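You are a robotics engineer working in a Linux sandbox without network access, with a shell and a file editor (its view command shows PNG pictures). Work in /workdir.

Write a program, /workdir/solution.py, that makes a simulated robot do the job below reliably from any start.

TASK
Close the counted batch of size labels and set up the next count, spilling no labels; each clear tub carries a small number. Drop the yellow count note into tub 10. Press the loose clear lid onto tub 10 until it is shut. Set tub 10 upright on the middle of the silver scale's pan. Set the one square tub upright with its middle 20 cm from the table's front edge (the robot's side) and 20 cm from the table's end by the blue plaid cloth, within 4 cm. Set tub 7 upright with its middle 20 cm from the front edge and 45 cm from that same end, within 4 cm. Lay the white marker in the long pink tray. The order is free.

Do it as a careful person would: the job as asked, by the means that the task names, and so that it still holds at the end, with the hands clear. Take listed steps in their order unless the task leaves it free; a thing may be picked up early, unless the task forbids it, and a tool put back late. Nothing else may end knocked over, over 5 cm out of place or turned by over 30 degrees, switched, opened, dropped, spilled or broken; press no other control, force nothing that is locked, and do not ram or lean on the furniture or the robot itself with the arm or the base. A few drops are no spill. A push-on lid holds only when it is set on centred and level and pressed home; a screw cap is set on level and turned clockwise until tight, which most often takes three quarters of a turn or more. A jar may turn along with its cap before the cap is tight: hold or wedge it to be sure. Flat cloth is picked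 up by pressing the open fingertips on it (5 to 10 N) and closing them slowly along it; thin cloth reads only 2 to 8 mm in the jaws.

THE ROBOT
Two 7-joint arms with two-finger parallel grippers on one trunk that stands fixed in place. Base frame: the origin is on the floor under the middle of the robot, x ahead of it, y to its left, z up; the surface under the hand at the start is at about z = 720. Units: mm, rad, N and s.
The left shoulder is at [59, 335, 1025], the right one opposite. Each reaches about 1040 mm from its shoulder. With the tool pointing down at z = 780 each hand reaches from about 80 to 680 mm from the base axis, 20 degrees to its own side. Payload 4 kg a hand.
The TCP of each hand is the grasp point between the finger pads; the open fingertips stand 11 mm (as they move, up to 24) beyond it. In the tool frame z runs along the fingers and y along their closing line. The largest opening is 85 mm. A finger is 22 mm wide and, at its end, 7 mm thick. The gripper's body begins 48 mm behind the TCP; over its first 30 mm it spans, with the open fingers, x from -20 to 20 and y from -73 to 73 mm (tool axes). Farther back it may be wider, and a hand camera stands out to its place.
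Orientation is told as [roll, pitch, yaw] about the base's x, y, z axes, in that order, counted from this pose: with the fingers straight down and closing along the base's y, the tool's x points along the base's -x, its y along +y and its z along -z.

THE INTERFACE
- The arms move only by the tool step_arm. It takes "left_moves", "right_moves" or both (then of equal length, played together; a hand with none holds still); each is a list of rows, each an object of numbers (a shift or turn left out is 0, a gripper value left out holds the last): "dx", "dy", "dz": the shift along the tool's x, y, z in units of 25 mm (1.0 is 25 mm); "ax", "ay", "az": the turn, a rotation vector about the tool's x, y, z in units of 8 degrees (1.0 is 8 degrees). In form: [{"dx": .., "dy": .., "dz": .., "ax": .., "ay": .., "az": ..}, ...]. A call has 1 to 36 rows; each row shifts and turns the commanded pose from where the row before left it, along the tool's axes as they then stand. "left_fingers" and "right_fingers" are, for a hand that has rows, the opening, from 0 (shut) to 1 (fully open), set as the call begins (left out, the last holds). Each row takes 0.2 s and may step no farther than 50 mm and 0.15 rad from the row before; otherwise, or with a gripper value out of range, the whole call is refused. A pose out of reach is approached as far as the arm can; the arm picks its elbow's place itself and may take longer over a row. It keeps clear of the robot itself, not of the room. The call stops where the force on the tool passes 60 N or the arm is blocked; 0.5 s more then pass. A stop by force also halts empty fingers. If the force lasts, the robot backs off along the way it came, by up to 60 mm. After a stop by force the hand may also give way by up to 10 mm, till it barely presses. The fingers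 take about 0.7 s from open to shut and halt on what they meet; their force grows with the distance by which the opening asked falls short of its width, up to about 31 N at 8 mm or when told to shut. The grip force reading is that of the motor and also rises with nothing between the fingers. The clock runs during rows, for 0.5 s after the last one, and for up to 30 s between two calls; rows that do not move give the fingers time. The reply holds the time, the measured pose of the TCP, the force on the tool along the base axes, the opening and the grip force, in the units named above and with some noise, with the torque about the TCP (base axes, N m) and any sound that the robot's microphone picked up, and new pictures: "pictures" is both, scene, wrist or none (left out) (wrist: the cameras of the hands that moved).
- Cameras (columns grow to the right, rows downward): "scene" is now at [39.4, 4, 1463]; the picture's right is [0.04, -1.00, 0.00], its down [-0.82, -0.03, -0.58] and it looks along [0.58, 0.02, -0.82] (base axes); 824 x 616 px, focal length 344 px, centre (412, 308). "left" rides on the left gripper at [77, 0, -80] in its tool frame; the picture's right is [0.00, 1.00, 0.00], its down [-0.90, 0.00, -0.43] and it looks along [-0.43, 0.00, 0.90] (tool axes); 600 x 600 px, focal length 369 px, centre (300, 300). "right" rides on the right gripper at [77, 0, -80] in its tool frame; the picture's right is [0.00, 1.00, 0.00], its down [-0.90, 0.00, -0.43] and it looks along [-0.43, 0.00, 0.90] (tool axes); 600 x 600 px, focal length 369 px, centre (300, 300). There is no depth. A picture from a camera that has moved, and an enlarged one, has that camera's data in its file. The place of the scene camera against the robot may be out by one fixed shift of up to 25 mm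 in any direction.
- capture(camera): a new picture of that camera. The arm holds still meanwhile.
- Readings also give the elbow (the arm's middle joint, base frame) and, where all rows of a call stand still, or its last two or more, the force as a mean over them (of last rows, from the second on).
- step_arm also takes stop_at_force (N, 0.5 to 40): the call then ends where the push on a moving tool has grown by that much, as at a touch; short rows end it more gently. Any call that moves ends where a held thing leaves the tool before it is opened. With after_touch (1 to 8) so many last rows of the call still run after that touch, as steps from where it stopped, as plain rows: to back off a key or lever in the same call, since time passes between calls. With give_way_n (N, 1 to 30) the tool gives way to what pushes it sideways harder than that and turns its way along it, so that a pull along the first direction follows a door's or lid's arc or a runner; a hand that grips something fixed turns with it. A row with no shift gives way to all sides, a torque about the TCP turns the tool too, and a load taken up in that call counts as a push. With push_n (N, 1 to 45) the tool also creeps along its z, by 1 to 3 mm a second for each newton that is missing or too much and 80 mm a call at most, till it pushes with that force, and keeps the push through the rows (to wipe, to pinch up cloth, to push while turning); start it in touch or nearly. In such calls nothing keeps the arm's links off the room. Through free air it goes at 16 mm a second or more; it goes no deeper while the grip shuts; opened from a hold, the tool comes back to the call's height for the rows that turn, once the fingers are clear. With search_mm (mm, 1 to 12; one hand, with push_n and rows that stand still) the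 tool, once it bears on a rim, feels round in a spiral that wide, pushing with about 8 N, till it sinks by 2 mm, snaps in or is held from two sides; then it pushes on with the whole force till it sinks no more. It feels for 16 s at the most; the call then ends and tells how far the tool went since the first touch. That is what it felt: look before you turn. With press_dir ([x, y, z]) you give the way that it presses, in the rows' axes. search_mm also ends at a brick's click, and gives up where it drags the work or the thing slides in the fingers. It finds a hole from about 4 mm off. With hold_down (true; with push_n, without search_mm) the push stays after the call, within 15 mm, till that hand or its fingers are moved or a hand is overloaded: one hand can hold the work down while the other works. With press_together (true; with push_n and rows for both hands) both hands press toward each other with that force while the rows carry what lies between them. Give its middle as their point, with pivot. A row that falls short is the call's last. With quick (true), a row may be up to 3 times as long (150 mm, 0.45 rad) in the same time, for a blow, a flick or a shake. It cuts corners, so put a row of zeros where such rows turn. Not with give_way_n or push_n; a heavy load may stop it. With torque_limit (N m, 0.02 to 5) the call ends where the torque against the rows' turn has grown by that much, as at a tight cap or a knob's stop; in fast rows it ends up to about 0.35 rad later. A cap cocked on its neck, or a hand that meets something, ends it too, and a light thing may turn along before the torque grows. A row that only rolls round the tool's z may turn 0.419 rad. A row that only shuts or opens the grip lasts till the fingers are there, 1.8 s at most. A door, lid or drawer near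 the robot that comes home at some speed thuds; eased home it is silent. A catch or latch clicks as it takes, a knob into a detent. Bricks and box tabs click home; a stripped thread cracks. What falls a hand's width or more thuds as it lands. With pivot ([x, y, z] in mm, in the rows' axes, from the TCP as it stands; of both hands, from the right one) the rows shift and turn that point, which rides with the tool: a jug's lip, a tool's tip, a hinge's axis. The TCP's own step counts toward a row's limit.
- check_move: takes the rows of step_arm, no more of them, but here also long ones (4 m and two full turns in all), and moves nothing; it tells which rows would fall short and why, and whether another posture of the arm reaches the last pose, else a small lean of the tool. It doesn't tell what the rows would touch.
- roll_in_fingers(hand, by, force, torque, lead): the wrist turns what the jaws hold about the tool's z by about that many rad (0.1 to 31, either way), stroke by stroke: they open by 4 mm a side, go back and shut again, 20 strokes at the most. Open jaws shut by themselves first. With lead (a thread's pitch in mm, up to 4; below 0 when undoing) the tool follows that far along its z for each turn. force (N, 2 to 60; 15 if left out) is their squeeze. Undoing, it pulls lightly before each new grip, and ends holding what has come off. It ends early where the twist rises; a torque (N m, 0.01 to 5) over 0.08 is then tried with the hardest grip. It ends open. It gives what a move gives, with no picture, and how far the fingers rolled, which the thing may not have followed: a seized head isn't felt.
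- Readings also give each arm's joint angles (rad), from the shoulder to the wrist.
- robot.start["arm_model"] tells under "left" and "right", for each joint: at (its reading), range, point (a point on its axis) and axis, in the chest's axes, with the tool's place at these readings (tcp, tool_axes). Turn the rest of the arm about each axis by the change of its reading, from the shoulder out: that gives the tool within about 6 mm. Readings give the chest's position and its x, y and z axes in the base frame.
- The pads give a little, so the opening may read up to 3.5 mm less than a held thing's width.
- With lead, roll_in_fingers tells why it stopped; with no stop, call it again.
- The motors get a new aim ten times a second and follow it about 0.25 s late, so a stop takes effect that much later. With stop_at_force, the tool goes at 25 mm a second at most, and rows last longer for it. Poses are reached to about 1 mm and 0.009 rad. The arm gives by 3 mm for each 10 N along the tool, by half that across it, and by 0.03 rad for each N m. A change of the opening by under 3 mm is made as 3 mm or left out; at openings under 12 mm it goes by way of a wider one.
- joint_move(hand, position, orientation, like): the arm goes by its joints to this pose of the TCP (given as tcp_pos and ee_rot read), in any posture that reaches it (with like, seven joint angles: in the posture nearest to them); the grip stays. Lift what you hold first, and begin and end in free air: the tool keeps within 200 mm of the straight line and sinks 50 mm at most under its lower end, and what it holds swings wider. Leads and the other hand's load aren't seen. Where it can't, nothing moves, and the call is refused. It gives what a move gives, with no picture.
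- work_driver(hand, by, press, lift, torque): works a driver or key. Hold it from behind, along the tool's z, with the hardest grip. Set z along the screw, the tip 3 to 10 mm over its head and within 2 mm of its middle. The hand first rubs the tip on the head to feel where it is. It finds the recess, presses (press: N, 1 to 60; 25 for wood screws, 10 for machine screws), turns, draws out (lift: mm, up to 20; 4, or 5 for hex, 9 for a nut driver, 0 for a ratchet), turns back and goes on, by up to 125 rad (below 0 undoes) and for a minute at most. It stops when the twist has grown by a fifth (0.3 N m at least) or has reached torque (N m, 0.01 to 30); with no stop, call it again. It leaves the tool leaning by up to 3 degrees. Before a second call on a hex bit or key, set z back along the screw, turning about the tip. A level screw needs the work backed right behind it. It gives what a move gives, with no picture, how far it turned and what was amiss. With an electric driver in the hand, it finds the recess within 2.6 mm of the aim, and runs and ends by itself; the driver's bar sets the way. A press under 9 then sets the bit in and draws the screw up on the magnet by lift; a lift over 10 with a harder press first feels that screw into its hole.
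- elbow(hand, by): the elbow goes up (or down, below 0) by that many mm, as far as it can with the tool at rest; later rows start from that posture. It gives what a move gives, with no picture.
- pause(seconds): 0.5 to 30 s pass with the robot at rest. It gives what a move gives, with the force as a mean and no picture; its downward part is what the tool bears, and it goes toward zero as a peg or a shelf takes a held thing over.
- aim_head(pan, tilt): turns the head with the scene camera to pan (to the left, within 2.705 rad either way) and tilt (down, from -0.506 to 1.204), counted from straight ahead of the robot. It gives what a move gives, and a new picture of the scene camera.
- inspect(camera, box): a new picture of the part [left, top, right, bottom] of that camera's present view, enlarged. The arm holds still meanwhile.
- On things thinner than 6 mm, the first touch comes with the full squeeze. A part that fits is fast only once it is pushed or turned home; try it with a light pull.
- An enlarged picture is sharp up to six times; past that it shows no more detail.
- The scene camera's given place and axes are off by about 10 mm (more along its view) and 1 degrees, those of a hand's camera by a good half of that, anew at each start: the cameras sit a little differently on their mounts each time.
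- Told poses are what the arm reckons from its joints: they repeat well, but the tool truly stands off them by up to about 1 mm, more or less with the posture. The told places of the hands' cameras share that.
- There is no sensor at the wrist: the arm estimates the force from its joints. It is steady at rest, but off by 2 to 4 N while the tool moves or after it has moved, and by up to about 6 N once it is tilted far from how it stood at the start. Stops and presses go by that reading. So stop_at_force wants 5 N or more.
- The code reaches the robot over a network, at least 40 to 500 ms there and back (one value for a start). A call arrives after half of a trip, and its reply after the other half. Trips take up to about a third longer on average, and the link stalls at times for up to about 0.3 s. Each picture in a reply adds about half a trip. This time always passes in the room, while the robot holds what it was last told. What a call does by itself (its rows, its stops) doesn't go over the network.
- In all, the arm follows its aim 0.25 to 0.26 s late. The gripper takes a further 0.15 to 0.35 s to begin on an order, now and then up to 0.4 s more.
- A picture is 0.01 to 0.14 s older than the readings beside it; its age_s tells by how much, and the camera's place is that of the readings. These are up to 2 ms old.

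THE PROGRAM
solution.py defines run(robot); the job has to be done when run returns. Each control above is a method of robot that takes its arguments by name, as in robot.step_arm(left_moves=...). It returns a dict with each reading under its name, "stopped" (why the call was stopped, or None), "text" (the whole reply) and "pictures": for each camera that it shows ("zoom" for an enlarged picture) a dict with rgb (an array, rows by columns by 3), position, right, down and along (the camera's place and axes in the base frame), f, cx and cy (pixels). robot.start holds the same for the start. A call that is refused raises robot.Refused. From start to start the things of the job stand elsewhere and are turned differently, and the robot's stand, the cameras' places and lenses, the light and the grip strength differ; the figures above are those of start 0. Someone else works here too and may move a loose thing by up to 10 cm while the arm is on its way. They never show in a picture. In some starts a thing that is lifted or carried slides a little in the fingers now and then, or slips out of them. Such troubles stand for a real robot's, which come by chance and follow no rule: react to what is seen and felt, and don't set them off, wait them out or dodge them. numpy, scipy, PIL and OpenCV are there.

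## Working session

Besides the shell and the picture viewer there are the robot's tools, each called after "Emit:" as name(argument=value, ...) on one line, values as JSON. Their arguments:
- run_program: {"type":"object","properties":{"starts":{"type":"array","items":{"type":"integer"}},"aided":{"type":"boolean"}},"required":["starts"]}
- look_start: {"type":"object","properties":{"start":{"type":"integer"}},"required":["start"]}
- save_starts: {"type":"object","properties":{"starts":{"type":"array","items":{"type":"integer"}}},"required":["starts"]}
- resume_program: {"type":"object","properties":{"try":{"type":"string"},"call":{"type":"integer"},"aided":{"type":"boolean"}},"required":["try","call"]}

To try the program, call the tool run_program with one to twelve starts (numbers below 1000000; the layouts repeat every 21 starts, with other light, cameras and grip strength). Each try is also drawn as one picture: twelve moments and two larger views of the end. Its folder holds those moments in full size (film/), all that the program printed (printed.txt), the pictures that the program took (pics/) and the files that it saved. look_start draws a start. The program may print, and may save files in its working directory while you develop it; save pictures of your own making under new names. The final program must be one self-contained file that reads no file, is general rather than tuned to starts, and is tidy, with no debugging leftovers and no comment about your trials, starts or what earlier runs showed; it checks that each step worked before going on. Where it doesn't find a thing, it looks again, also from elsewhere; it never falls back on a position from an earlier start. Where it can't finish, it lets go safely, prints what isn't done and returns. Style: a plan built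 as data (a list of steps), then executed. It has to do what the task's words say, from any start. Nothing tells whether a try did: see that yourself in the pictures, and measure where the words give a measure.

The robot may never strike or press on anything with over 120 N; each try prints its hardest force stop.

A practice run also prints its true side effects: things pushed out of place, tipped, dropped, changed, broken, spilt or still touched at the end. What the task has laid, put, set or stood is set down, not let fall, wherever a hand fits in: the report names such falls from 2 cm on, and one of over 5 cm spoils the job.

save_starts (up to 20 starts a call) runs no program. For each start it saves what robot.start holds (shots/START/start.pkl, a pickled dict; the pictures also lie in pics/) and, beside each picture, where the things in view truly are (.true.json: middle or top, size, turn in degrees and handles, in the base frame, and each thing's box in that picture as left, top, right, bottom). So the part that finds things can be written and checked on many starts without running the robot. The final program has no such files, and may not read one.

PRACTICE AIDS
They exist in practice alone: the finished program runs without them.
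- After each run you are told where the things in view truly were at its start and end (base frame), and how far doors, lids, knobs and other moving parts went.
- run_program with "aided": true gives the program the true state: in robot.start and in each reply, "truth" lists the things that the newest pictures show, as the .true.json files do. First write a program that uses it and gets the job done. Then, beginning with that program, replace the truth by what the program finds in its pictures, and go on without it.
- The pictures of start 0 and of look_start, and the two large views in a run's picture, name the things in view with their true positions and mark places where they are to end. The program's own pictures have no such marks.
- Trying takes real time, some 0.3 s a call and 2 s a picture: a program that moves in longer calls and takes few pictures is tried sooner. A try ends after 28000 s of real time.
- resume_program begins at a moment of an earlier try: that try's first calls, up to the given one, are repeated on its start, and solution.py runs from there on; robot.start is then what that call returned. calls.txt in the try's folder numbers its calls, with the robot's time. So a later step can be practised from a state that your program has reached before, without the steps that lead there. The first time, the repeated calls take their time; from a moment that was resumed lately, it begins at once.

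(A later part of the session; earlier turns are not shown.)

```bash
cd /workdir; cat > summ.py <<'E'
import json,pickle,sys
for s in range(0,24):
    T={}
    for c in ['scene','left','right']:
        for t in json.load(open(f'shots/{s}/pics/000_{c}.true.json'))['things']:
            if 'label' in t['name']: continue
            T[t['name']]=t
    d=pickle.load(open(f'shots/{s}/start.pkl','rb'))
    print(s,d['left_tcp_pos'],d['left_ee_rot'],d['right_tcp_pos'],d['head pan, tilt'],d['chest position'])
    for n in sorted(T):
        t=T[n]
        print('   ',n,t.get('centre',t.get('top')),t.get('size'),t.get('yaw'),t.get('foot_top_z'),t.get('corners',''))
E
python3 summ.py
```

```text
0 [513.8, 177.2, 989.8] [0.0, 0.0, 0.0] [485.9, -244.8, 1050.9] [0.042, 0.955] [0.1, 0.0, 1024.8]
    count note [490.0, 260.0, 721.0] None None None [[519.0, 247.0, 720.0], [504.0, 288.0, 720.0], [461.0, 273.0, 722.0], [476.0, 232.0, 722.0]]
    kitchen scale pan [438.0, -300.0, 738.0] [146.0, 140.0] -90.0 None 
    marker pen [684.0, 8.0, 727.0] [14.0, 14.0, 129.0] -37.0 [718.0, 737.0] 
    number 10 tub [490.0, 40.0, 749.0] [107.0, 159.0, 58.0] -90.0 [720.0, 778.0] 
    number 7 tub [778.0, -84.0, 742.0] [105.0, 158.0, 44.0] -101.0 [720.0, 764.0] 
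    pen tray [575.0, -299.0, 724.0] [412.0, 35.0] 92.0 None 
    square number 8 tub [700.0, 206.0, 756.0] [159.0, 159.0, 72.0] -90.0 [720.0, 792.0] 
1 [417.0, 193.3, 1090.2] [0.0, 0.0, 0.0] [449.5, -96.5, 1062.0] [0.272, 0.885] [-0.1, 0.1, 1024.9]
    count note [540.0, 310.0, 721.0] None None None [[569.0, 297.0, 720.0], [554.0, 338.0, 720.0], [511.0, 323.0, 722.0], [526.0, 282.0, 722.0]]
    count slip [626.0, -3.0, 724.0] None None None [[638.0, -12.0, 725.0], [633.0, 10.0, 725.0], [615.0, 5.0, 725.0], [620.0, -16.0, 725.0]]
    kitchen scale [470.0, -250.0, 729.0] [170.0, 220.0, 18.0] -90.0 [720.0, 738.0] 
    kitchen scale pan [488.0, -250.0, 738.0] [146.0, 140.0] -90.0 None 
    kitchen scale tare button [384.0, -305.0, 739.0] None None None 
    long pink tray [625.0, -185.0, 725.0] [420.0, 43.0, 11.0] -90.0 [720.0, 731.0] 
    marker pen [734.0, 58.0, 727.0] [14.0, 14.0, 129.0] -37.0 [718.0, 737.0] 
    number 10 tub [482.0, 89.0, 749.0] [107.0, 159.0, 58.0] 14.0 [720.0, 778.0] 
    number 7 tub [828.0, -34.0, 742.0] [105.0, 158.0, 44.0] -101.0 [720.0, 764.0] 
    pen tray [625.0, -185.0, 724.0] [412.0, 35.0] -90.0 None 
    square number 8 tub [750.0, 256.0, 756.0] [159.0, 159.0, 72.0] -90.0 [720.0, 792.0] 
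    tape tag [683.0, 10.0, 721.0] [20.0, 26.0, 0.0] -72.0 [721.0, 721.0] 
    tub lid [500.0, -70.0, 723.0] [109.0, 161.0, 6.0] -90.0 [720.0, 726.0] 
2 [429.1, 165.0, 1094.8] [0.0, 0.0, 0.0] [425.2, -175.1, 1077.7] [0.089, 0.862] [-0.1, 0.0, 1024.9]
    count note [540.0, 260.0, 721.0] None None None [[569.0, 247.0, 720.0], [554.0, 288.0, 720.0], [511.0, 273.0, 722.0], [526.0, 232.0, 722.0]]
    count slip [616.0, -58.0, 724.0] None None None [[627.0, -67.0, 725.0], [622.0, -45.0, 725.0], [604.0, -50.0, 725.0], [610.0, -71.0, 725.0]]
    kitchen scale [470.0, -300.0, 729.0] [170.0, 220.0, 18.0] -90.0 [720.0, 738.0] 
    kitchen scale pan [488.0, -300.0, 738.0] [146.0, 140.0] -90.0 None 
    kitchen scale tare button [384.0, -355.0, 739.0] None None None 
    long pink tray [616.0, -240.0, 725.0] [420.0, 43.0, 11.0] -90.0 [720.0, 731.0] 
    marker pen [734.0, 8.0, 727.0] [14.0, 14.0, 129.0] -37.0 [718.0, 737.0] 
    number 10 tub [502.0, 44.0, 749.0] [107.0, 159.0, 58.0] 12.0 [720.0, 778.0] 
    number 7 tub [828.0, -84.0, 742.0] [105.0, 158.0, 44.0] -101.0 [720.0, 764.0] 
    pen tray [616.0, -240.0, 724.0] [412.0, 35.0] -90.0 None 
    square number 8 tub [750.0, 206.0, 756.0] [159.0, 159.0, 72.0] -90.0 [720.0, 792.0] 
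    tub lid [500.0, -120.0, 723.0] [109.0, 161.0, 6.0] -90.0 [720.0, 726.0] 
3 [480.0, 333.7, 1075.6] [0.0, -0.002, -0.002] [439.5, -136.3, 1070.3] [0.063, 1.004] [0.1, -0.0, 1024.6]
    count note [490.0, 310.0, 721.0] None None None [[519.0, 297.0, 720.0], [504.0, 338.0, 720.0], [461.0, 323.0, 722.0], [476.0, 282.0, 722.0]]
    kitchen scale [420.0, -250.0, 729.0] [170.0, 220.0, 18.0] -90.0 [720.0, 738.0] 
    kitchen scale pan [438.0, -250.0, 738.0] [146.0, 140.0] -90.0 None 
    kitchen scale tare button [334.0, -305.0, 739.0] None None None 
    long pink tray [575.0, -185.0, 725.0] [420.0, 43.0, 11.0] -90.0 [720.0, 731.0] 
    marker pen [684.0, 58.0, 727.0] [14.0, 14.0, 129.0] -37.0 [718.0, 737.0] 
    number 10 tub [378.0, 97.0, 749.0] [107.0, 159.0, 58.0] -96.0 [720.0, 778.0] 
    number 7 tub [778.0, -34.0, 742.0] [105.0, 158.0, 44.0] -101.0 [720.0, 764.0] 
    pen tray [575.0, -185.0, 724.0] [412.0, 35.0] -90.0 None 
    square number 8 tub [700.0, 256.0, 756.0] [159.0, 159.0, 72.0] -90.0 [720.0, 792.0] 
    tub lid [450.0, -70.0, 723.0] [109.0, 161.0, 6.0] -90.0 [720.0, 726.0] 
4 [441.6, 128.8, 1079.2] [0.0, 0.0, 0.0] [409.8, -209.3, 1084.3] [-0.134, 0.838] [0.2, -0.0, 1024.8]
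    count note [540.0, 210.0, 721.0] None None None [[569.0, 197.0, 720.0], [554.0, 238.0, 720.0], [511.0, 223.0, 722.0], [526.0, 182.0, 722.0]]
    count slip [626.0, -103.0, 724.0] None None None [[638.0, -112.0, 725.0], [633.0, -90.0, 725.0], [615.0, -95.0, 725.0], [620.0, -116.0, 725.0]]
    kitchen scale [470.0, -350.0, 729.0] [170.0, 220.0, 18.0] -90.0 [720.0, 738.0] 
    kitchen scale pan [488.0, -350.0, 738.0] [146.0, 140.0] -90.0 None 
    kitchen scale tare button [384.0, -405.0, 739.0] None None None 
    long pink tray [625.0, -285.0, 725.0] [420.0, 43.0, 11.0] -90.0 [720.0, 731.0] 
    marker pen [734.0, -42.0, 727.0] [14.0, 14.0, 129.0] -37.0 [718.0, 737.0] 
    number 10 tub [564.0, 5.0, 749.0] [107.0, 159.0, 58.0] 91.0 [720.0, 778.0] 
    number 7 tub [828.0, -134.0, 742.0] [105.0, 158.0, 44.0] -101.0 [720.0, 764.0] 
    pen tray [625.0, -285.0, 724.0] [412.0, 35.0] -90.0 None 
    square number 8 tub [750.0, 156.0, 756.0] [159.0, 159.0, 72.0] -90.0 [720.0, 792.0] 
    tub lid [500.0, -170.0, 723.0] [109.0, 161.0, 6.0] -90.0 [720.0, 726.0] 
5 [440.3, 131.6, 1042.4] [0.0, 0.0, 0.0] [474.1, -266.3, 1034.2] [-0.145, 0.918] [-0.0, -0.0, 1024.8]
    count note [540.0, 210.0, 721.0] None None None [[569.0, 197.0, 720.0], [554.0, 238.0, 720.0], [511.0, 223.0, 722.0], [526.0, 182.0, 722.0]]
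    count slip [626.0, -103.0, 724.0] None None None [[638.0, -112.0, 725.0], [633.0, -90.0, 725.0], [615.0, -95.0, 725.0], [620.0, -116.0, 725.0]]
    kitchen scale [470.0, -350.0, 729.0] [170.0, 220.0, 18.0] -90.0 [720.0, 738.0] 
    kitchen scale pan [488.0, -350.0, 738.0] [146.0, 140.0] -90.0 None 
    kitchen scale tare button [384.0, -405.0, 739.0] None None None 
    long pink tray [625.0, -285.0, 725.0] [420.0, 43.0, 11.0] -90.0 [720.0, 731.0] 
    marker pen [734.0, -42.0, 727.0] [14.0, 14.0, 129.0] -37.0 [718.0, 737.0] 
    number 10 tub [495.0, -28.0, 749.0] [107.0, 159.0, 58.0] -91.0 [720.0, 778.0] 
    number 7 tub [828.0, -134.0, 742.0] [105.0, 158.0, 44.0] -101.0 [720.0, 764.0] 
    pen tray [625.0, -285.0, 724.0] [412.0, 35.0] -90.0 None 
    square number 8 tub [750.0, 156.0, 756.0] [159.0, 159.0, 72.0] -90.0 [720.0, 792.0] 
    tub lid [500.0, -170.0, 723.0] [109.0, 161.0, 6.0] -90.0 [720.0, 726.0] 
6 [503.9, 203.1, 1002.8] [0.0, 0.0, 0.0] [428.5, -167.6, 1090.8] [0.096, 0.859] [-0.1, 0.1, 1024.8]
    count note [540.0, 260.0, 721.0] None None None [[569.0, 247.0, 720.0], [554.0, 288.0, 720.0], [511.0, 273.0, 722.0], [526.0, 232.0, 722.0]]
    kitchen scale pan [488.0, -300.0, 738.0] [146.0, 140.0] -90.0 None 
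    marker pen [734.0, 8.0, 727.0] [14.0, 14.0, 129.0] -37.0 [718.0, 737.0] 
    number 10 tub [474.0, 54.0, 749.0] [107.0, 159.0, 58.0] -67.0 [720.0, 778.0] 
    number 7 tub [828.0, -84.0, 742.0] [105.0, 158.0, 44.0] -101.0 [720.0, 764.0] 
    pen tray [626.0, -235.0, 724.0] [412.0, 35.0] -90.0 None 
    square number 8 tub [749.0, 207.0, 756.0] [159.0, 159.0, 72.0] -90.0 [720.0, 792.0] 
7 [477.3, 324.6, 1090.9] [0.0, -0.002, 0.002] [440.8, -132.3, 1062.8] [0.152, 1.014] [0.0, -0.0, 1024.9]
    count note [490.0, 310.0, 721.0] None None None [[519.0, 297.0, 720.0], [504.0, 338.0, 720.0], [461.0, 323.0, 722.0], [476.0, 282.0, 722.0]]
    count slip [576.0, -3.0, 724.0] None None None [[588.0, -12.0, 725.0], [583.0, 10.0, 725.0], [565.0, 5.0, 725.0], [570.0, -16.0, 725.0]]
    kitchen scale [420.0, -250.0, 729.0] [170.0, 220.0, 18.0] -90.0 [720.0, 738.0] 
    kitchen scale pan [438.0, -250.0, 738.0] [146.0, 140.0] -90.0 None 
    kitchen scale tare button [334.0, -305.0, 739.0] None None None 
    long pink tray [575.0, -185.0, 725.0] [420.0, 43.0, 11.0] -90.0 [720.0, 731.0] 
    marker pen [684.0, 58.0, 727.0] [14.0, 14.0, 129.0] -37.0 [718.0, 737.0] 
    number 10 tub [380.0, 99.0, 749.0] [107.0, 159.0, 58.0] -123.0 [720.0, 778.0] 
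    number 7 tub [778.0, -34.0, 742.0] [105.0, 158.0, 44.0] -101.0 [720.0, 764.0] 
    pen tray [575.0, -185.0, 724.0] [412.0, 35.0] -90.0 None 
    square number 8 tub [700.0, 256.0, 756.0] [159.0, 159.0, 72.0] -90.0 [720.0, 792.0] 
    tub lid [450.0, -70.0, 723.0] [109.0, 161.0, 6.0] -90.0 [720.0, 726.0] 
8 [466.6, 277.8, 1011.7] [0.0, 0.001, 0.002] [448.9, -100.0, 1037.5] [0.044, 0.873] [0.2, 0.1, 1024.8]
    count note [590.0, 310.0, 721.0] None None None [[619.0, 297.0, 720.0], [604.0, 338.0, 720.0], [561.0, 323.0, 722.0], [576.0, 281.0, 722.0]]
    count slip [676.0, -3.0, 724.0] None None None [[688.0, -12.0, 725.0], [683.0, 10.0, 725.0], [665.0, 5.0, 725.0], [670.0, -16.0, 725.0]]
    kitchen scale [520.0, -250.0, 729.0] [170.0, 220.0, 18.0] -90.0 [720.0, 738.0] 
    kitchen scale pan [538.0, -250.0, 738.0] [146.0, 140.0] -90.0 None 
    kitchen scale tare button [434.0, -305.0, 739.0] None None None 
    long pink tray [675.0, -185.0, 725.0] [420.0, 43.0, 11.0] -90.0 [720.0, 731.0] 
    marker pen [784.0, 58.0, 727.0] [14.0, 14.0, 129.0] -37.0 [718.0, 737.0] 
    number 10 tub [487.0, 70.0, 749.0] [107.0, 159.0, 58.0] 99.0 [720.0, 778.0] 
    number 7 tub [878.0, -34.0, 742.0] [105.0, 158.0, 44.0] -101.0 [720.0, 764.0] 
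    pen tray [675.0, -185.0, 724.0] [412.0, 35.0] -90.0 None 
    square number 8 tub [800.0, 256.0, 756.0] [159.0, 159.0, 72.0] -90.0 [720.0, 792.0] 
    tub lid [550.0, -70.0, 723.0] [109.0, 161.0, 6.0] -90.0 [720.0, 726.0] 
9 [516.0, 171.2, 1030.9] [0.0, -0.002, 0.0] [489.1, -236.2, 1065.7] [-0.033, 0.789] [-0.0, 0.1, 1024.7]
    count note [540.0, 210.0, 721.0] None None None [[569.0, 197.0, 720.0], [554.0, 238.0, 720.0], [511.0, 223.0, 722.0], [526.0, 182.0, 722.0]]
    kitchen scale [470.0, -350.0, 729.0] [170.0, 220.0, 18.0] -90.0 [720.0, 738.0] 
    kitchen scale pan [488.0, -350.0, 738.0] [146.0, 140.0] -90.0 None 
    marker pen [734.0, -42.0, 727.0] [14.0, 14.0, 129.0] -37.0 [718.0, 737.0] 
    number 10 tub [507.0, -11.0, 749.0] [107.0, 159.0, 58.0] 4.0 [720.0, 778.0] 
    number 7 tub [828.0, -134.0, 742.0] [105.0, 158.0, 44.0] -101.0 [720.0, 764.0] 
    pen tray [625.0, -285.0, 724.0] [412.0, 35.0] -90.0 None 
    square number 8 tub [750.0, 156.0, 756.0] [159.0, 159.0, 72.0] -90.0 [720.0, 792.0] 
    tub lid [500.0, -170.0, 723.0] [109.0, 161.0, 6.0] -90.0 [720.0, 726.0] 
10 [477.5, 260.1, 1074.5] [0.0, 0.0, 0.0] [411.4, -205.3, 1080.4] [0.054, 1.033] [0.0, -0.2, 1024.8]
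    count note [490.0, 260.0, 721.0] None None None [[519.0, 247.0, 720.0], [504.0, 288.0, 720.0], [461.0, 273.0, 722.0], [476.0, 232.0, 722.0]]
    kitchen scale [420.0, -300.0, 729.0] [170.0, 220.0, 18.0] -90.0 [720.0, 738.0] 
    kitchen scale pan [438.0, -300.0, 738.0] [146.0, 140.0] -90.0 None 
    kitchen scale tare button [334.0, -355.0, 739.0] None None None 
    marker pen [684.0, 8.0, 727.0] [14.0, 14.0, 129.0] -37.0 [718.0, 737.0] 
    number 10 tub [390.0, 32.0, 749.0] [107.0, 159.0, 58.0] -80.0 [720.0, 778.0] 
    number 7 tub [778.0, -84.0, 742.0] [105.0, 158.0, 44.0] -101.0 [720.0, 764.0] 
    pen tray [575.0, -235.0, 724.0] [412.0, 35.0] -90.0 None 
    square number 8 tub [700.0, 206.0, 756.0] [159.0, 159.0, 72.0] -90.0 [720.0, 792.0] 
    tub lid [450.0, -120.0, 723.0] [109.0, 161.0, 6.0] -90.0 [720.0, 726.0] 
11 [484.8, 245.9, 1029.7] [-0.002, -0.002, 0.0] [491.8, -230.7, 1037.3] [0.164, 0.888] [-0.0, 0.0, 1024.7]
    count note [540.0, 260.0, 721.0] None None None [[569.0, 247.0, 720.0], [554.0, 288.0, 720.0], [511.0, 273.0, 722.0], [526.0, 232.0, 722.0]]
    kitchen scale [470.0, -300.0, 729.0] [170.0, 220.0, 18.0] -90.0 [720.0, 738.0] 
    kitchen scale pan [488.0, -300.0, 738.0] [146.0, 140.0] -90.0 None 
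    kitchen scale tare button [384.0, -355.0, 739.0] None None None 
    long pink tray [625.0, -235.0, 725.0] [420.0, 43.0, 11.0] -90.0 [720.0, 731.0] 
    marker pen [734.0, 8.0, 727.0] [14.0, 14.0, 129.0] -37.0 [718.0, 737.0] 
    number 10 tub [482.0, 59.0, 749.0] [107.0, 159.0, 58.0] -152.0 [720.0, 778.0] 
    number 7 tub [828.0, -84.0, 742.0] [105.0, 158.0, 44.0] -101.0 [720.0, 764.0] 
    pen tray [625.0, -235.0, 724.0] [412.0, 35.0] -90.0 None 
    square number 8 tub [750.0, 206.0, 756.0] [159.0, 159.0, 72.0] -90.0 [720.0, 792.0] 
    tub lid [500.0, -120.0, 723.0] [109.0, 161.0, 6.0] -90.0 [720.0, 726.0] 
12 [501.3, 209.7, 1042.7] [0.0, 0.002, 0.0] [436.2, -144.7, 1046.2] [0.028, 0.841] [0.1, -0.0, 1025.0]
    count note [490.0, 260.0, 721.0] None None None [[519.0, 247.0, 720.0], [504.0, 288.0, 720.0], [461.0, 273.0, 722.0], [476.0, 232.0, 722.0]]
    kitchen scale pan [438.0, -300.0, 738.0] [146.0, 140.0] -90.0 None 
    marker pen [684.0, 8.0, 727.0] [14.0, 14.0, 129.0] -37.0 [718.0, 737.0] 
    number 10 tub [438.0, 46.0, 749.0] [107.0, 159.0, 58.0] 71.0 [720.0, 778.0] 
    number 7 tub [778.0, -84.0, 742.0] [105.0, 158.0, 44.0] -101.0 [720.0, 764.0] 
    pen tray [575.0, -235.0, 724.0] [412.0, 35.0] -90.0 None 
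    square number 8 tub [700.0, 206.0, 756.0] [159.0, 159.0, 72.0] -90.0 [720.0, 792.0] 
    tub lid [450.0, -120.0, 723.0] [109.0, 161.0, 6.0] -90.0 [720.0, 726.0] 
13 [511.1, 184.5, 1004.0] [0.0, 0.0, 0.0] [483.7, -249.0, 991.6] [0.017, 0.768] [-0.0, 0.1, 1025.0]
    count note [540.0, 210.0, 721.0] None None None [[569.0, 197.0, 720.0], [554.0, 238.0, 720.0], [511.0, 223.0, 722.0], [526.0, 182.0, 722.0]]
    kitchen scale [470.0, -350.0, 729.0] [170.0, 220.0, 18.0] -90.0 [720.0, 738.0] 
    kitchen scale pan [488.0, -350.0, 738.0] [146.0, 140.0] -90.0 None 
    kitchen scale tare button [384.0, -405.0, 739.0] None None None 
    long pink tray [626.0, -285.0, 725.0] [420.0, 43.0, 11.0] -90.0 [720.0, 731.0] 
    marker pen [734.0, -42.0, 727.0] [14.0, 14.0, 129.0] -37.0 [718.0, 737.0] 
    number 10 tub [505.0, -27.0, 749.0] [107.0, 159.0, 58.0] 98.0 [720.0, 778.0] 
    number 7 tub [828.0, -134.0, 742.0] [105.0, 158.0, 44.0] -101.0 [720.0, 764.0] 
    pen tray [626.0, -285.0, 724.0] [412.0, 35.0] -90.0 None 
    square number 8 tub [749.0, 157.0, 756.0] [159.0, 159.0, 72.0] -90.0 [720.0, 792.0] 
    tub lid [500.0, -170.0, 723.0] [109.0, 161.0, 6.0] -90.0 [720.0, 726.0] 
14 [488.3, 238.7, 1035.1] [0.0, 0.0, -0.002] [426.8, -170.6, 1070.8] [0.199, 0.974] [0.1, -0.0, 1024.8]
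    count note [540.0, 260.0, 721.0] None None None [[569.0, 247.0, 720.0], [554.0, 288.0, 720.0], [511.0, 273.0, 722.0], [526.0, 232.0, 722.0]]
    kitchen scale [470.0, -300.0, 729.0] [170.0, 220.0, 18.0] -90.0 [720.0, 738.0] 
    kitchen scale pan [488.0, -300.0, 738.0] [146.0, 140.0] -90.0 None 
    marker pen [734.0, 8.0, 727.0] [14.0, 14.0, 129.0] -37.0 [718.0, 737.0] 
    number 10 tub [472.0, 47.0, 749.0] [107.0, 159.0, 58.0] -92.0 [720.0, 778.0] 
    number 7 tub [828.0, -84.0, 742.0] [105.0, 158.0, 44.0] -101.0 [720.0, 764.0] 
    pen tray [625.0, -235.0, 724.0] [412.0, 35.0] -90.0 None 
    square number 8 tub [750.0, 206.0, 756.0] [159.0, 159.0, 72.0] -90.0 [720.0, 792.0] 
    tub lid [500.0, -120.0, 723.0] [109.0, 161.0, 6.0] -90.0 [720.0, 726.0] 
    work table [715.0, -350.0, 720.0] [1680.0, 750.0] -90.0 None 
15 [468.0, 276.1, 1042.8] [0.0, 0.0, 0.0] [445.8, -111.6, 1097.0] [0.227, 1.058] [0.1, 0.1, 1024.7]
    count note [540.0, 310.0, 721.0] None None None [[569.0, 297.0, 720.0], [554.0, 338.0, 720.0], [511.0, 323.0, 722.0], [526.0, 282.0, 722.0]]
    kitchen scale [470.0, -250.0, 729.0] [170.0, 220.0, 18.0] -90.0 [720.0, 738.0] 
    kitchen scale pan [488.0, -250.0, 738.0] [146.0, 140.0] -90.0 None 
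    marker pen [734.0, 58.0, 727.0] [14.0, 14.0, 129.0] -37.0 [718.0, 737.0] 
    number 10 tub [456.0, 86.0, 749.0] [107.0, 159.0, 58.0] -79.0 [720.0, 778.0] 
    number 7 tub [828.0, -34.0, 742.0] [105.0, 158.0, 44.0] -101.0 [720.0, 764.0] 
    pen tray [625.0, -185.0, 724.0] [412.0, 35.0] -90.0 None 
    square number 8 tub [750.0, 256.0, 756.0] [159.0, 159.0, 72.0] -90.0 [720.0, 792.0] 
    tub lid [500.0, -70.0, 723.0] [109.0, 161.0, 6.0] -90.0 [720.0, 726.0] 
16 [483.3, 248.9, 1043.9] [0.0, -0.002, 0.0] [431.3, -159.0, 1097.2] [0.195, 0.845] [-0.1, -0.0, 1024.8]
    count note [540.0, 260.0, 721.0] None None None [[569.0, 247.0, 720.0], [554.0, 288.0, 720.0], [511.0, 273.0, 722.0], [526.0, 232.0, 722.0]]
    kitchen scale pan [488.0, -300.0, 738.0] [146.0, 140.0] -90.0 None 
    marker pen [734.0, 8.0, 727.0] [14.0, 14.0, 129.0] -37.0 [718.0, 737.0] 
    number 10 tub [473.0, 37.0, 749.0] [107.0, 159.0, 58.0] -66.0 [720.0, 778.0] 
    number 7 tub [828.0, -84.0, 742.0] [105.0, 158.0, 44.0] -101.0 [720.0, 764.0] 
    pen tray [625.0, -235.0, 724.0] [412.0, 35.0] -90.0 None 
    square number 8 tub [750.0, 206.0, 756.0] [159.0, 159.0, 72.0] -90.0 [720.0, 792.0] 
    tub lid [500.0, -120.0, 723.0] [109.0, 161.0, 6.0] -90.0 [720.0, 726.0] 
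17 [402.1, 224.6, 1094.9] [-0.002, -0.002, 0.002] [437.5, -141.3, 1066.9] [0.234, 1.045] [-0.2, -0.1, 1024.9]
    count note [490.0, 310.0, 721.0] None None None [[519.0, 297.0, 720.0], [504.0, 338.0, 720.0], [461.0, 323.0, 722.0], [476.0, 282.0, 722.0]]
    count slip [577.0, -3.0, 724.0] None None None [[588.0, -11.0, 725.0], [583.0, 10.0, 725.0], [565.0, 5.0, 725.0], [570.0, -16.0, 725.0]]
    filled mailing bag [670.0, -363.0, 765.0] None None None [[709.0, -482.0, 770.0], [688.0, -209.0, 791.0], [639.0, -234.0, 756.0], [639.0, -487.0, 737.0]]
    kitchen scale [420.0, -250.0, 729.0] [170.0, 220.0, 18.0] -90.0 [720.0, 738.0] 
    kitchen scale pan [438.0, -250.0, 738.0] [146.0, 140.0] -90.0 None 
    kitchen scale tare button [334.0, -305.0, 739.0] None None None 
    long pink tray [576.0, -185.0, 725.0] [420.0, 43.0, 11.0] -90.0 [720.0, 731.0] 
    marker pen [684.0, 58.0, 727.0] [14.0, 14.0, 129.0] -37.0 [718.0, 737.0] 
    number 10 tub [440.0, 94.0, 749.0] [107.0, 159.0, 58.0] -5.0 [720.0, 778.0] 
    number 7 tub [778.0, -34.0, 742.0] [105.0, 158.0, 44.0] -101.0 [720.0, 764.0] 
    pen tray [576.0, -185.0, 724.0] [412.0, 35.0] -90.0 None 
    square number 8 tub [699.0, 257.0, 756.0] [159.0, 159.0, 72.0] -90.0 [720.0, 792.0] 
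    tape tag [633.0, 10.0, 721.0] [20.0, 26.0, 0.0] -72.0 [721.0, 721.0] 
    tub lid [450.0, -70.0, 723.0] [109.0, 161.0, 6.0] -90.0 [720.0, 726.0] 
18 [446.2, 310.5, 1064.7] [0.0, -0.002, -0.002] [437.3, -144.3, 1084.7] [0.106, 0.787] [-0.1, 0.1, 1024.8]
    count note [540.0, 310.0, 721.0] None None None [[569.0, 297.0, 720.0], [554.0, 338.0, 720.0], [511.0, 323.0, 722.0], [526.0, 282.0, 722.0]]
    kitchen scale [470.0, -250.0, 729.0] [170.0, 220.0, 18.0] -90.0 [720.0, 738.0] 
    kitchen scale pan [488.0, -250.0, 738.0] [146.0, 140.0] -90.0 None 
    kitchen scale tare button [384.0, -305.0, 739.0] None None None 
    long pink tray [625.0, -185.0, 725.0] [420.0, 43.0, 11.0] -90.0 [720.0, 731.0] 
    marker pen [734.0, 58.0, 727.0] [14.0, 14.0, 129.0] -37.0 [718.0, 737.0] 
    number 10 tub [487.0, 102.0, 749.0] [107.0, 159.0, 58.0] -87.0 [720.0, 778.0] 
    number 7 tub [828.0, -34.0, 742.0] [105.0, 158.0, 44.0] -101.0 [720.0, 764.0] 
    pen tray [625.0, -185.0, 724.0] [412.0, 35.0] -90.0 None 
    square number 8 tub [750.0, 256.0, 756.0] [159.0, 159.0, 72.0] -90.0 [720.0, 792.0] 
    tub lid [500.0, -70.0, 723.0] [109.0, 161.0, 6.0] -90.0 [720.0, 726.0] 
19 [495.3, 223.7, 1008.3] [0.0, 0.0, 0.0] [517.2, -167.0, 1010.4] [0.225, 0.977] [0.0, -0.0, 1024.8]
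    count note [540.0, 310.0, 721.0] None None None [[569.0, 297.0, 720.0], [554.0, 338.0, 720.0], [511.0, 323.0, 722.0], [526.0, 282.0, 722.0]]
    count slip [626.0, -3.0, 724.0] None None None [[638.0, -12.0, 725.0], [633.0, 10.0, 725.0], [615.0, 5.0, 725.0], [620.0, -16.0, 725.0]]
    kitchen scale [470.0, -250.0, 729.0] [170.0, 220.0, 18.0] -90.0 [720.0, 738.0] 
    kitchen scale pan [488.0, -250.0, 738.0] [146.0, 140.0] -90.0 None 
    kitchen scale tare button [384.0, -305.0, 739.0] None None None 
    long pink tray [625.0, -185.0, 725.0] [420.0, 43.0, 11.0] -90.0 [720.0, 731.0] 
    marker pen [734.0, 58.0, 727.0] [14.0, 14.0, 129.0] -37.0 [718.0, 737.0] 
    number 10 tub [465.0, 86.0, 749.0] [107.0, 159.0, 58.0] -118.0 [720.0, 778.0] 
    number 7 tub [828.0, -34.0, 742.0] [105.0, 158.0, 44.0] -101.0 [720.0, 764.0] 
    pen tray [625.0, -185.0, 724.0] [412.0, 35.0] -90.0 None 
    square number 8 tub [750.0, 256.0, 756.0] [159.0, 159.0, 72.0] -90.0 [720.0, 792.0] 
    tub lid [500.0, -70.0, 723.0] [109.0, 161.0, 6.0] -90.0 [720.0, 726.0] 
    work table [715.0, -300.0, 720.0] [1680.0, 750.0] -90.0 None 
20 [498.1, 218.0, 1021.3] [0.0, 0.0, 0.002] [486.3, -242.9, 1032.9] [0.07, 0.824] [0.0, 0.0, 1024.8]
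    count note [540.0, 260.0, 721.0] None None None [[569.0, 247.0, 720.0], [554.0, 288.0, 720.0], [511.0, 273.0, 722.0], [526.0, 232.0, 722.0]]
    kitchen scale [470.0, -300.0, 729.0] [170.0, 220.0, 18.0] -90.0 [720.0, 738.0] 
    kitchen scale pan [488.0, -300.0, 738.0] [146.0, 140.0] -90.0 None 
    kitchen scale tare button [384.0, -355.0, 739.0] None None None 
    long pink tray [625.0, -235.0, 725.0] [420.0, 43.0, 11.0] -90.0 [720.0, 731.0] 
    marker pen [734.0, 8.0, 727.0] [14.0, 14.0, 129.0] -37.0 [718.0, 737.0] 
    number 10 tub [484.0, 52.0, 749.0] [107.0, 159.0, 58.0] -82.0 [720.0, 778.0] 
    number 7 tub [828.0, -84.0, 742.0] [105.0, 158.0, 44.0] -101.0 [720.0, 764.0] 
    pen tray [625.0, -235.0, 724.0] [412.0, 35.0] -90.0 None 
    square number 8 tub [750.0, 206.0, 756.0] [159.0, 159.0, 72.0] -90.0 [720.0, 792.0] 
    tub lid [500.0, -120.0, 723.0] [109.0, 161.0, 6.0] -90.0 [720.0, 726.0] 
21 [483.3, 248.7, 1029.7] [0.0, 0.0, 0.0] [441.7, -126.6, 1091.6] [0.049, 1.058] [0.0, 0.1, 1024.8]
    count note [490.0, 260.0, 721.0] None None None [[519.0, 247.0, 720.0], [504.0, 288.0, 720.0], [461.0, 273.0, 722.0], [476.0, 232.0, 722.0]]
    kitchen scale pan [438.0, -300.0, 738.0] [146.0, 140.0] -90.0 None 
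    marker pen [684.0, 8.0, 727.0] [14.0, 14.0, 129.0] -37.0 [718.0, 737.0] 
    number 10 tub [490.0, 40.0, 749.0] [107.0, 159.0, 58.0] -90.0 [720.0, 778.0] 
    number 7 tub [778.0, -84.0, 742.0] [105.0, 158.0, 44.0] -101.0 [720.0, 764.0] 
    pen tray [575.0, -299.0, 724.0] [412.0, 35.0] 92.0 None 
    square number 8 tub [700.0, 206.0, 756.0] [159.0, 159.0, 72.0] -90.0 [720.0, 792.0] 
22 [534.7, 352.6, 1015.4] [0.0, 0.0, 0.0] [508.1, -193.1, 1015.7] [0.265, 0.988] [0.1, -0.0, 1024.9]
    count note [540.0, 310.0, 721.0] None None None [[569.0, 297.0, 720.0], [554.0, 338.0, 720.0], [511.0, 323.0, 722.0], [526.0, 282.0, 722.0]]
    kitchen scale [470.0, -250.0, 729.0] [170.0, 220.0, 18.0] -90.0 [720.0, 738.0] 
    kitchen scale pan [488.0, -250.0, 738.0] [146.0, 140.0] -90.0 None 
    kitchen scale tare button [384.0, -305.0, 739.0] None None None 
    long pink tray [626.0, -185.0, 725.0] [420.0, 43.0, 11.0] -90.0 [720.0, 731.0] 
    marker pen [734.0, 58.0, 727.0] [14.0, 14.0, 129.0] -37.0 [718.0, 737.0] 
    number 10 tub [482.0, 89.0, 749.0] [107.0, 159.0, 58.0] 14.0 [720.0, 778.0] 
    number 7 tub [828.0, -34.0, 742.0] [105.0, 158.0, 44.0] -101.0 [720.0, 764.0] 
    pen tray [626.0, -185.0, 724.0] [412.0, 35.0] -90.0 None 
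    square number 8 tub [749.0, 257.0, 756.0] [159.0, 159.0, 72.0] -90.0 [720.0, 792.0] 
    tub lid [500.0, -70.0, 723.0] [109.0, 161.0, 6.0] -90.0 [720.0, 726.0] 
23 [428.4, 167.3, 1077.7] [0.0, 0.0, 0.0] [420.1, -187.0, 1089.2] [0.225, 0.819] [-0.1, -0.0, 1024.8]
    count note [540.0, 260.0, 721.0] None None None [[569.0, 247.0, 720.0], [554.0, 288.0, 720.0], [511.0, 273.0, 722.0], [526.0, 232.0, 722.0]]
    count slip [616.0, -58.0, 724.0] None None None [[627.0, -66.0, 725.0], [622.0, -45.0, 725.0], [604.0, -50.0, 725.0], [610.0, -71.0, 725.0]]
    kitchen scale [470.0, -300.0, 729.0] [170.0, 220.0, 18.0] -90.0 [720.0, 738.0] 
    kitchen scale pan [488.0, -300.0, 738.0] [146.0, 140.0] -90.0 None 
    kitchen scale tare button [384.0, -355.0, 739.0] None None None 
    long pink tray [616.0, -240.0, 725.0] [420.0, 43.0, 11.0] -90.0 [720.0, 731.0] 
    marker pen [734.0, 8.0, 727.0] [14.0, 14.0, 129.0] -37.0 [718.0, 737.0] 
    number 10 tub [502.0, 44.0, 749.0] [107.0, 159.0, 58.0] 12.0 [720.0, 778.0] 
    number 7 tub [828.0, -84.0, 742.0] [105.0, 158.0, 44.0] -101.0 [720.0, 764.0] 
    pen tray [616.0, -240.0, 724.0] [412.0, 35.0] -90.0 None 
    square number 8 tub [749.0, 207.0, 756.0] [159.0, 159.0, 72.0] -90.0 [720.0, 792.0] 
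    tub lid [500.0, -120.0, 723.0] [109.0, 161.0, 6.0] -90.0 [720.0, 726.0] 
    work table [715.0, -350.0, 720.0] [1680.0, 750.0] -90.0 None 
```

Emit:
look_start(start=1)

```text
time_s: 0.0
left_tcp_pos: [417.0, 193.3, 1090.2]
left_ee_rot: [0.0, 0.0, 0.0]
left_force: [0.0, 0.0, 0.0]
left_ft_torque: [0.0, 0.0, 0.0]
left_grip_width: 85.1
left_gripper_force: 0.1
left_joint angles: [-0.152, 0.222, -0.653, 1.513, 0.134, 1.452, 2.637]
left_elbow: [146.8, 350.0, 1435.8]
right_tcp_pos: [449.5, -96.5, 1062.0]
right_ee_rot: [0.0, 0.0, -0.002]
right_force: [0.0, 0.0, 0.0]
right_ft_torque: [0.0, 0.0, 0.0]
right_grip_width: 85.1
right_gripper_force: 0.0
right_joint angles: [0.274, 0.379, -0.398, 1.367, 0.145, 1.424, 2.473]
right_elbow: [209.1, -294.1, 1416.9]
chest position: [-0.1, 0.1, 1024.9]
chest axes: [[1.0, -0.0002, 0.0], [0.0002, 1.0, 0.0], [0.0, 0.0, 1.0]]
head pan, tilt: [0.272, 0.885]
pictures: runs/003_start1/pics/000_scene.png, runs/003_start1/pics/000_right.png, runs/003_start1/pics/000_left.png
```

```bash
cd /workdir; mkdir -p my; python3 -c "
from PIL import Image
ims=[Image.open(f'shots/{s}/pics/000_scene.png').crop((150,80,750,480)) for s in [1,2,3,4,8,11]]
W=Image.new('RGB',(1800,800))
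for i,m in enumerate(ims): W.paste(m,((i%3)*600,(i//3)*400))
W.save('my/a.png')
"
```

```text
(no output)
```

View /workdir/my/a.png

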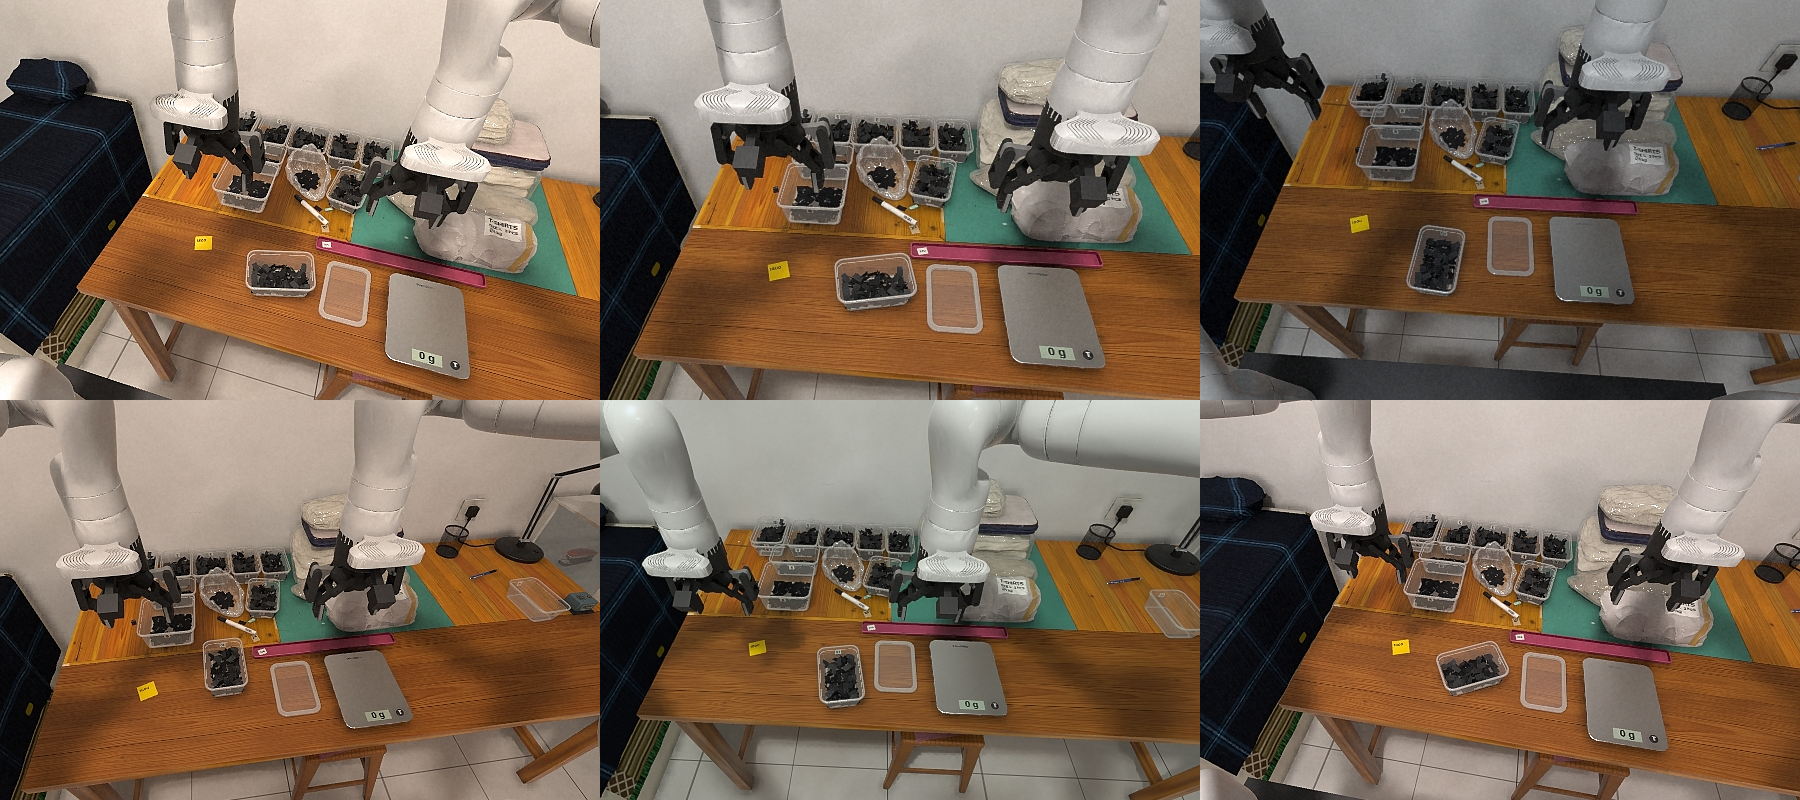

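View /workdir/runs/003_start1/pics/000_scene.png

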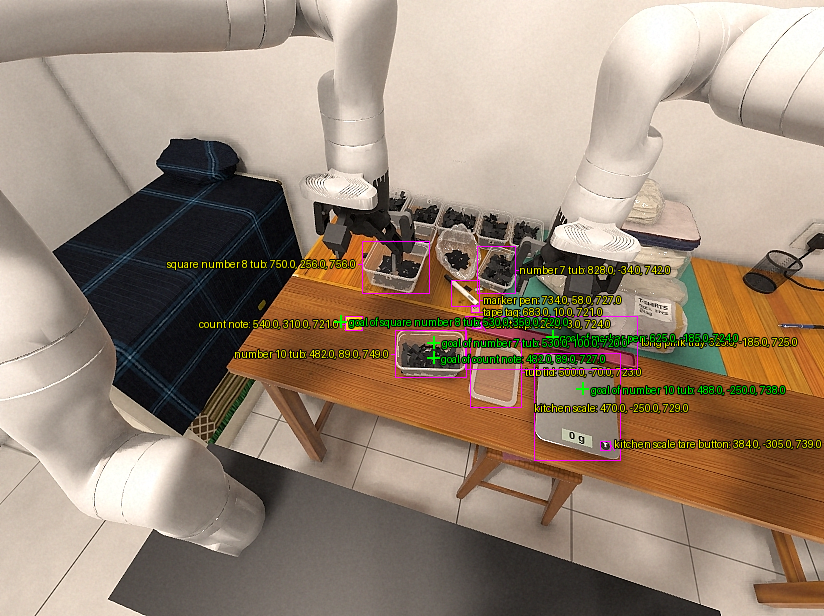

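```bash
cd /workdir; python3 -c "
from PIL import Image
ims=[Image.open(f'shots/{s}/pics/000_{c}.png') for s,c in [(1,'left'),(1,'right'),(8,'left'),(8,'right'),(3,'left'),(17,'right')]]
W=Image.new('RGB',(1800,1200))
for i,m in enumerate(ims): W.paste(m,((i%3)*600,(i//3)*600))
W.save('my/a.png')
"; python3 - <<'E'
import json,glob
T={}
for f in glob.glob('/workdir/shots/*/pics/*.true.json'):
    s=int(f.split('/')[3])
    if s%21!=1: continue
    for t in json.load(open(f))['things']:
        if 'label' in t['name']: continue
        T[t['name']]=t
for n,t in T.items(): print(t)
N=set()
for f in glob.glob('/workdir/shots/*/pics/*.true.json'):
    for t in json.load(open(f))['things']:
        N.add(t['name'])
print(N)
E
```

```text
{'name': 'count note', 'centre': [540.0, 310.0, 721.0], 'corners': [[569.0, 297.0, 720.0], [554.0, 338.0, 720.0], [511.0, 323.0, 722.0], [526.0, 282.0, 722.0]], 'top_z': 722.0, 'own_corners': [[511.0, 323.0, 722.0], [526.0, 282.0, 722.0], [569.0, 297.0, 720.0], [554.0, 338.0, 720.0]], 'lies_open': 1.0, 'box': [364, 272, 404, 311]}
{'name': 'number 10 tub', 'centre': [482.0, 89.0, 749.0], 'size': [107.0, 159.0, 58.0], 'yaw': 14.0, 'tilt': 0, 'foot_top_z': [720.0, 778.0], 'box': [125, 203, 279, 316]}
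{'name': 'kitchen scale pan', 'top': [488.0, -250.0, 738.0], 'size': [146.0, 140.0], 'yaw': -90.0}
{'name': 'marker pen', 'centre': [734.0, 58.0, 727.0], 'size': [14.0, 14.0, 129.0], 'yaw': -37.0, 'tilt': 90, 'foot_top_z': [718.0, 737.0], 'box': [170, 383, 233, 423]}
{'name': 'pen tray', 'top': [625.0, -185.0, 724.0], 'size': [412.0, 35.0], 'yaw': -90.0}
{'name': 'number 7 tub', 'centre': [828.0, -34.0, 742.0], 'size': [105.0, 158.0, 44.0], 'yaw': -101.0, 'tilt': 0, 'foot_top_z': [720.0, 764.0], 'box': [122, 419, 188, 506]}
{'name': 'square number 8 tub', 'centre': [750.0, 256.0, 756.0], 'size': [159.0, 159.0, 72.0], 'yaw': -90.0, 'tilt': 0, 'foot_top_z': [720.0, 792.0], 'box': [284, 379, 403, 487]}
{'name': 'kitchen scale', 'centre': [470.0, -250.0, 729.0], 'size': [170.0, 220.0, 18.0], 'yaw': -90.0, 'tilt': 0, 'foot_top_z': [720.0, 738.0], 'box': [0, 229, 28, 322]}
{'name': 'long pink tray', 'centre': [625.0, -185.0, 725.0], 'size': [420.0, 43.0, 11.0], 'yaw': -90.0, 'tilt': 0, 'foot_top_z': [720.0, 731.0], 'box': [0, 332, 181, 361]}
{'name': 'tub lid', 'centre': [500.0, -70.0, 723.0], 'size': [109.0, 161.0, 6.0], 'yaw': -90.0, 'tilt': 0, 'foot_top_z': [720.0, 726.0], 'box': [35, 198, 143, 318]}
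{'name': 'kitchen scale tare button', 'centre': [384.0, -305.0, 739.0], 'handles': [[384.0, -305.0, 741.0]], 'moves': 'slides', 'axis': [0.0, 0.0, -1.0], 'now': -0.0, 'shut_open': [0.0, 2.0]}
{'name': 'count slip', 'centre': [626.0, -3.0, 724.0], 'corners': [[638.0, -12.0, 725.0], [633.0, 10.0, 725.0], [615.0, 5.0, 725.0], [620.0, -16.0, 725.0]], 'top_z': 725.0, 'own_corners': [[615.0, 5.0, 725.0], [620.0, -16.0, 725.0], [638.0, -12.0, 725.0], [633.0, 10.0, 725.0]], 'lies_open': 1.0, 'box': [150, 340, 169, 354]}
{'name': 'tape tag', 'centre': [683.0, 10.0, 721.0], 'size': [20.0, 26.0, 0.0], 'yaw': -72.0, 'tilt': 0, 'foot_top_z': [721.0, 721.0], 'box': [165, 369, 185, 386]}
{'marker pen', 'tub lid', 'number 7 tub', 'eraser', 'filled mailing bag', 'xxxl size label', 'kitchen scale tare button', 'square number 8 tub', 'long pink tray', 'pen tray', 'tape tag', 'kitchen scale pan', 'stray blank label', 'work table', 'xxl size label', 'count slip', 'number 10 tub', 'count note', 'kitchen scale'}
```

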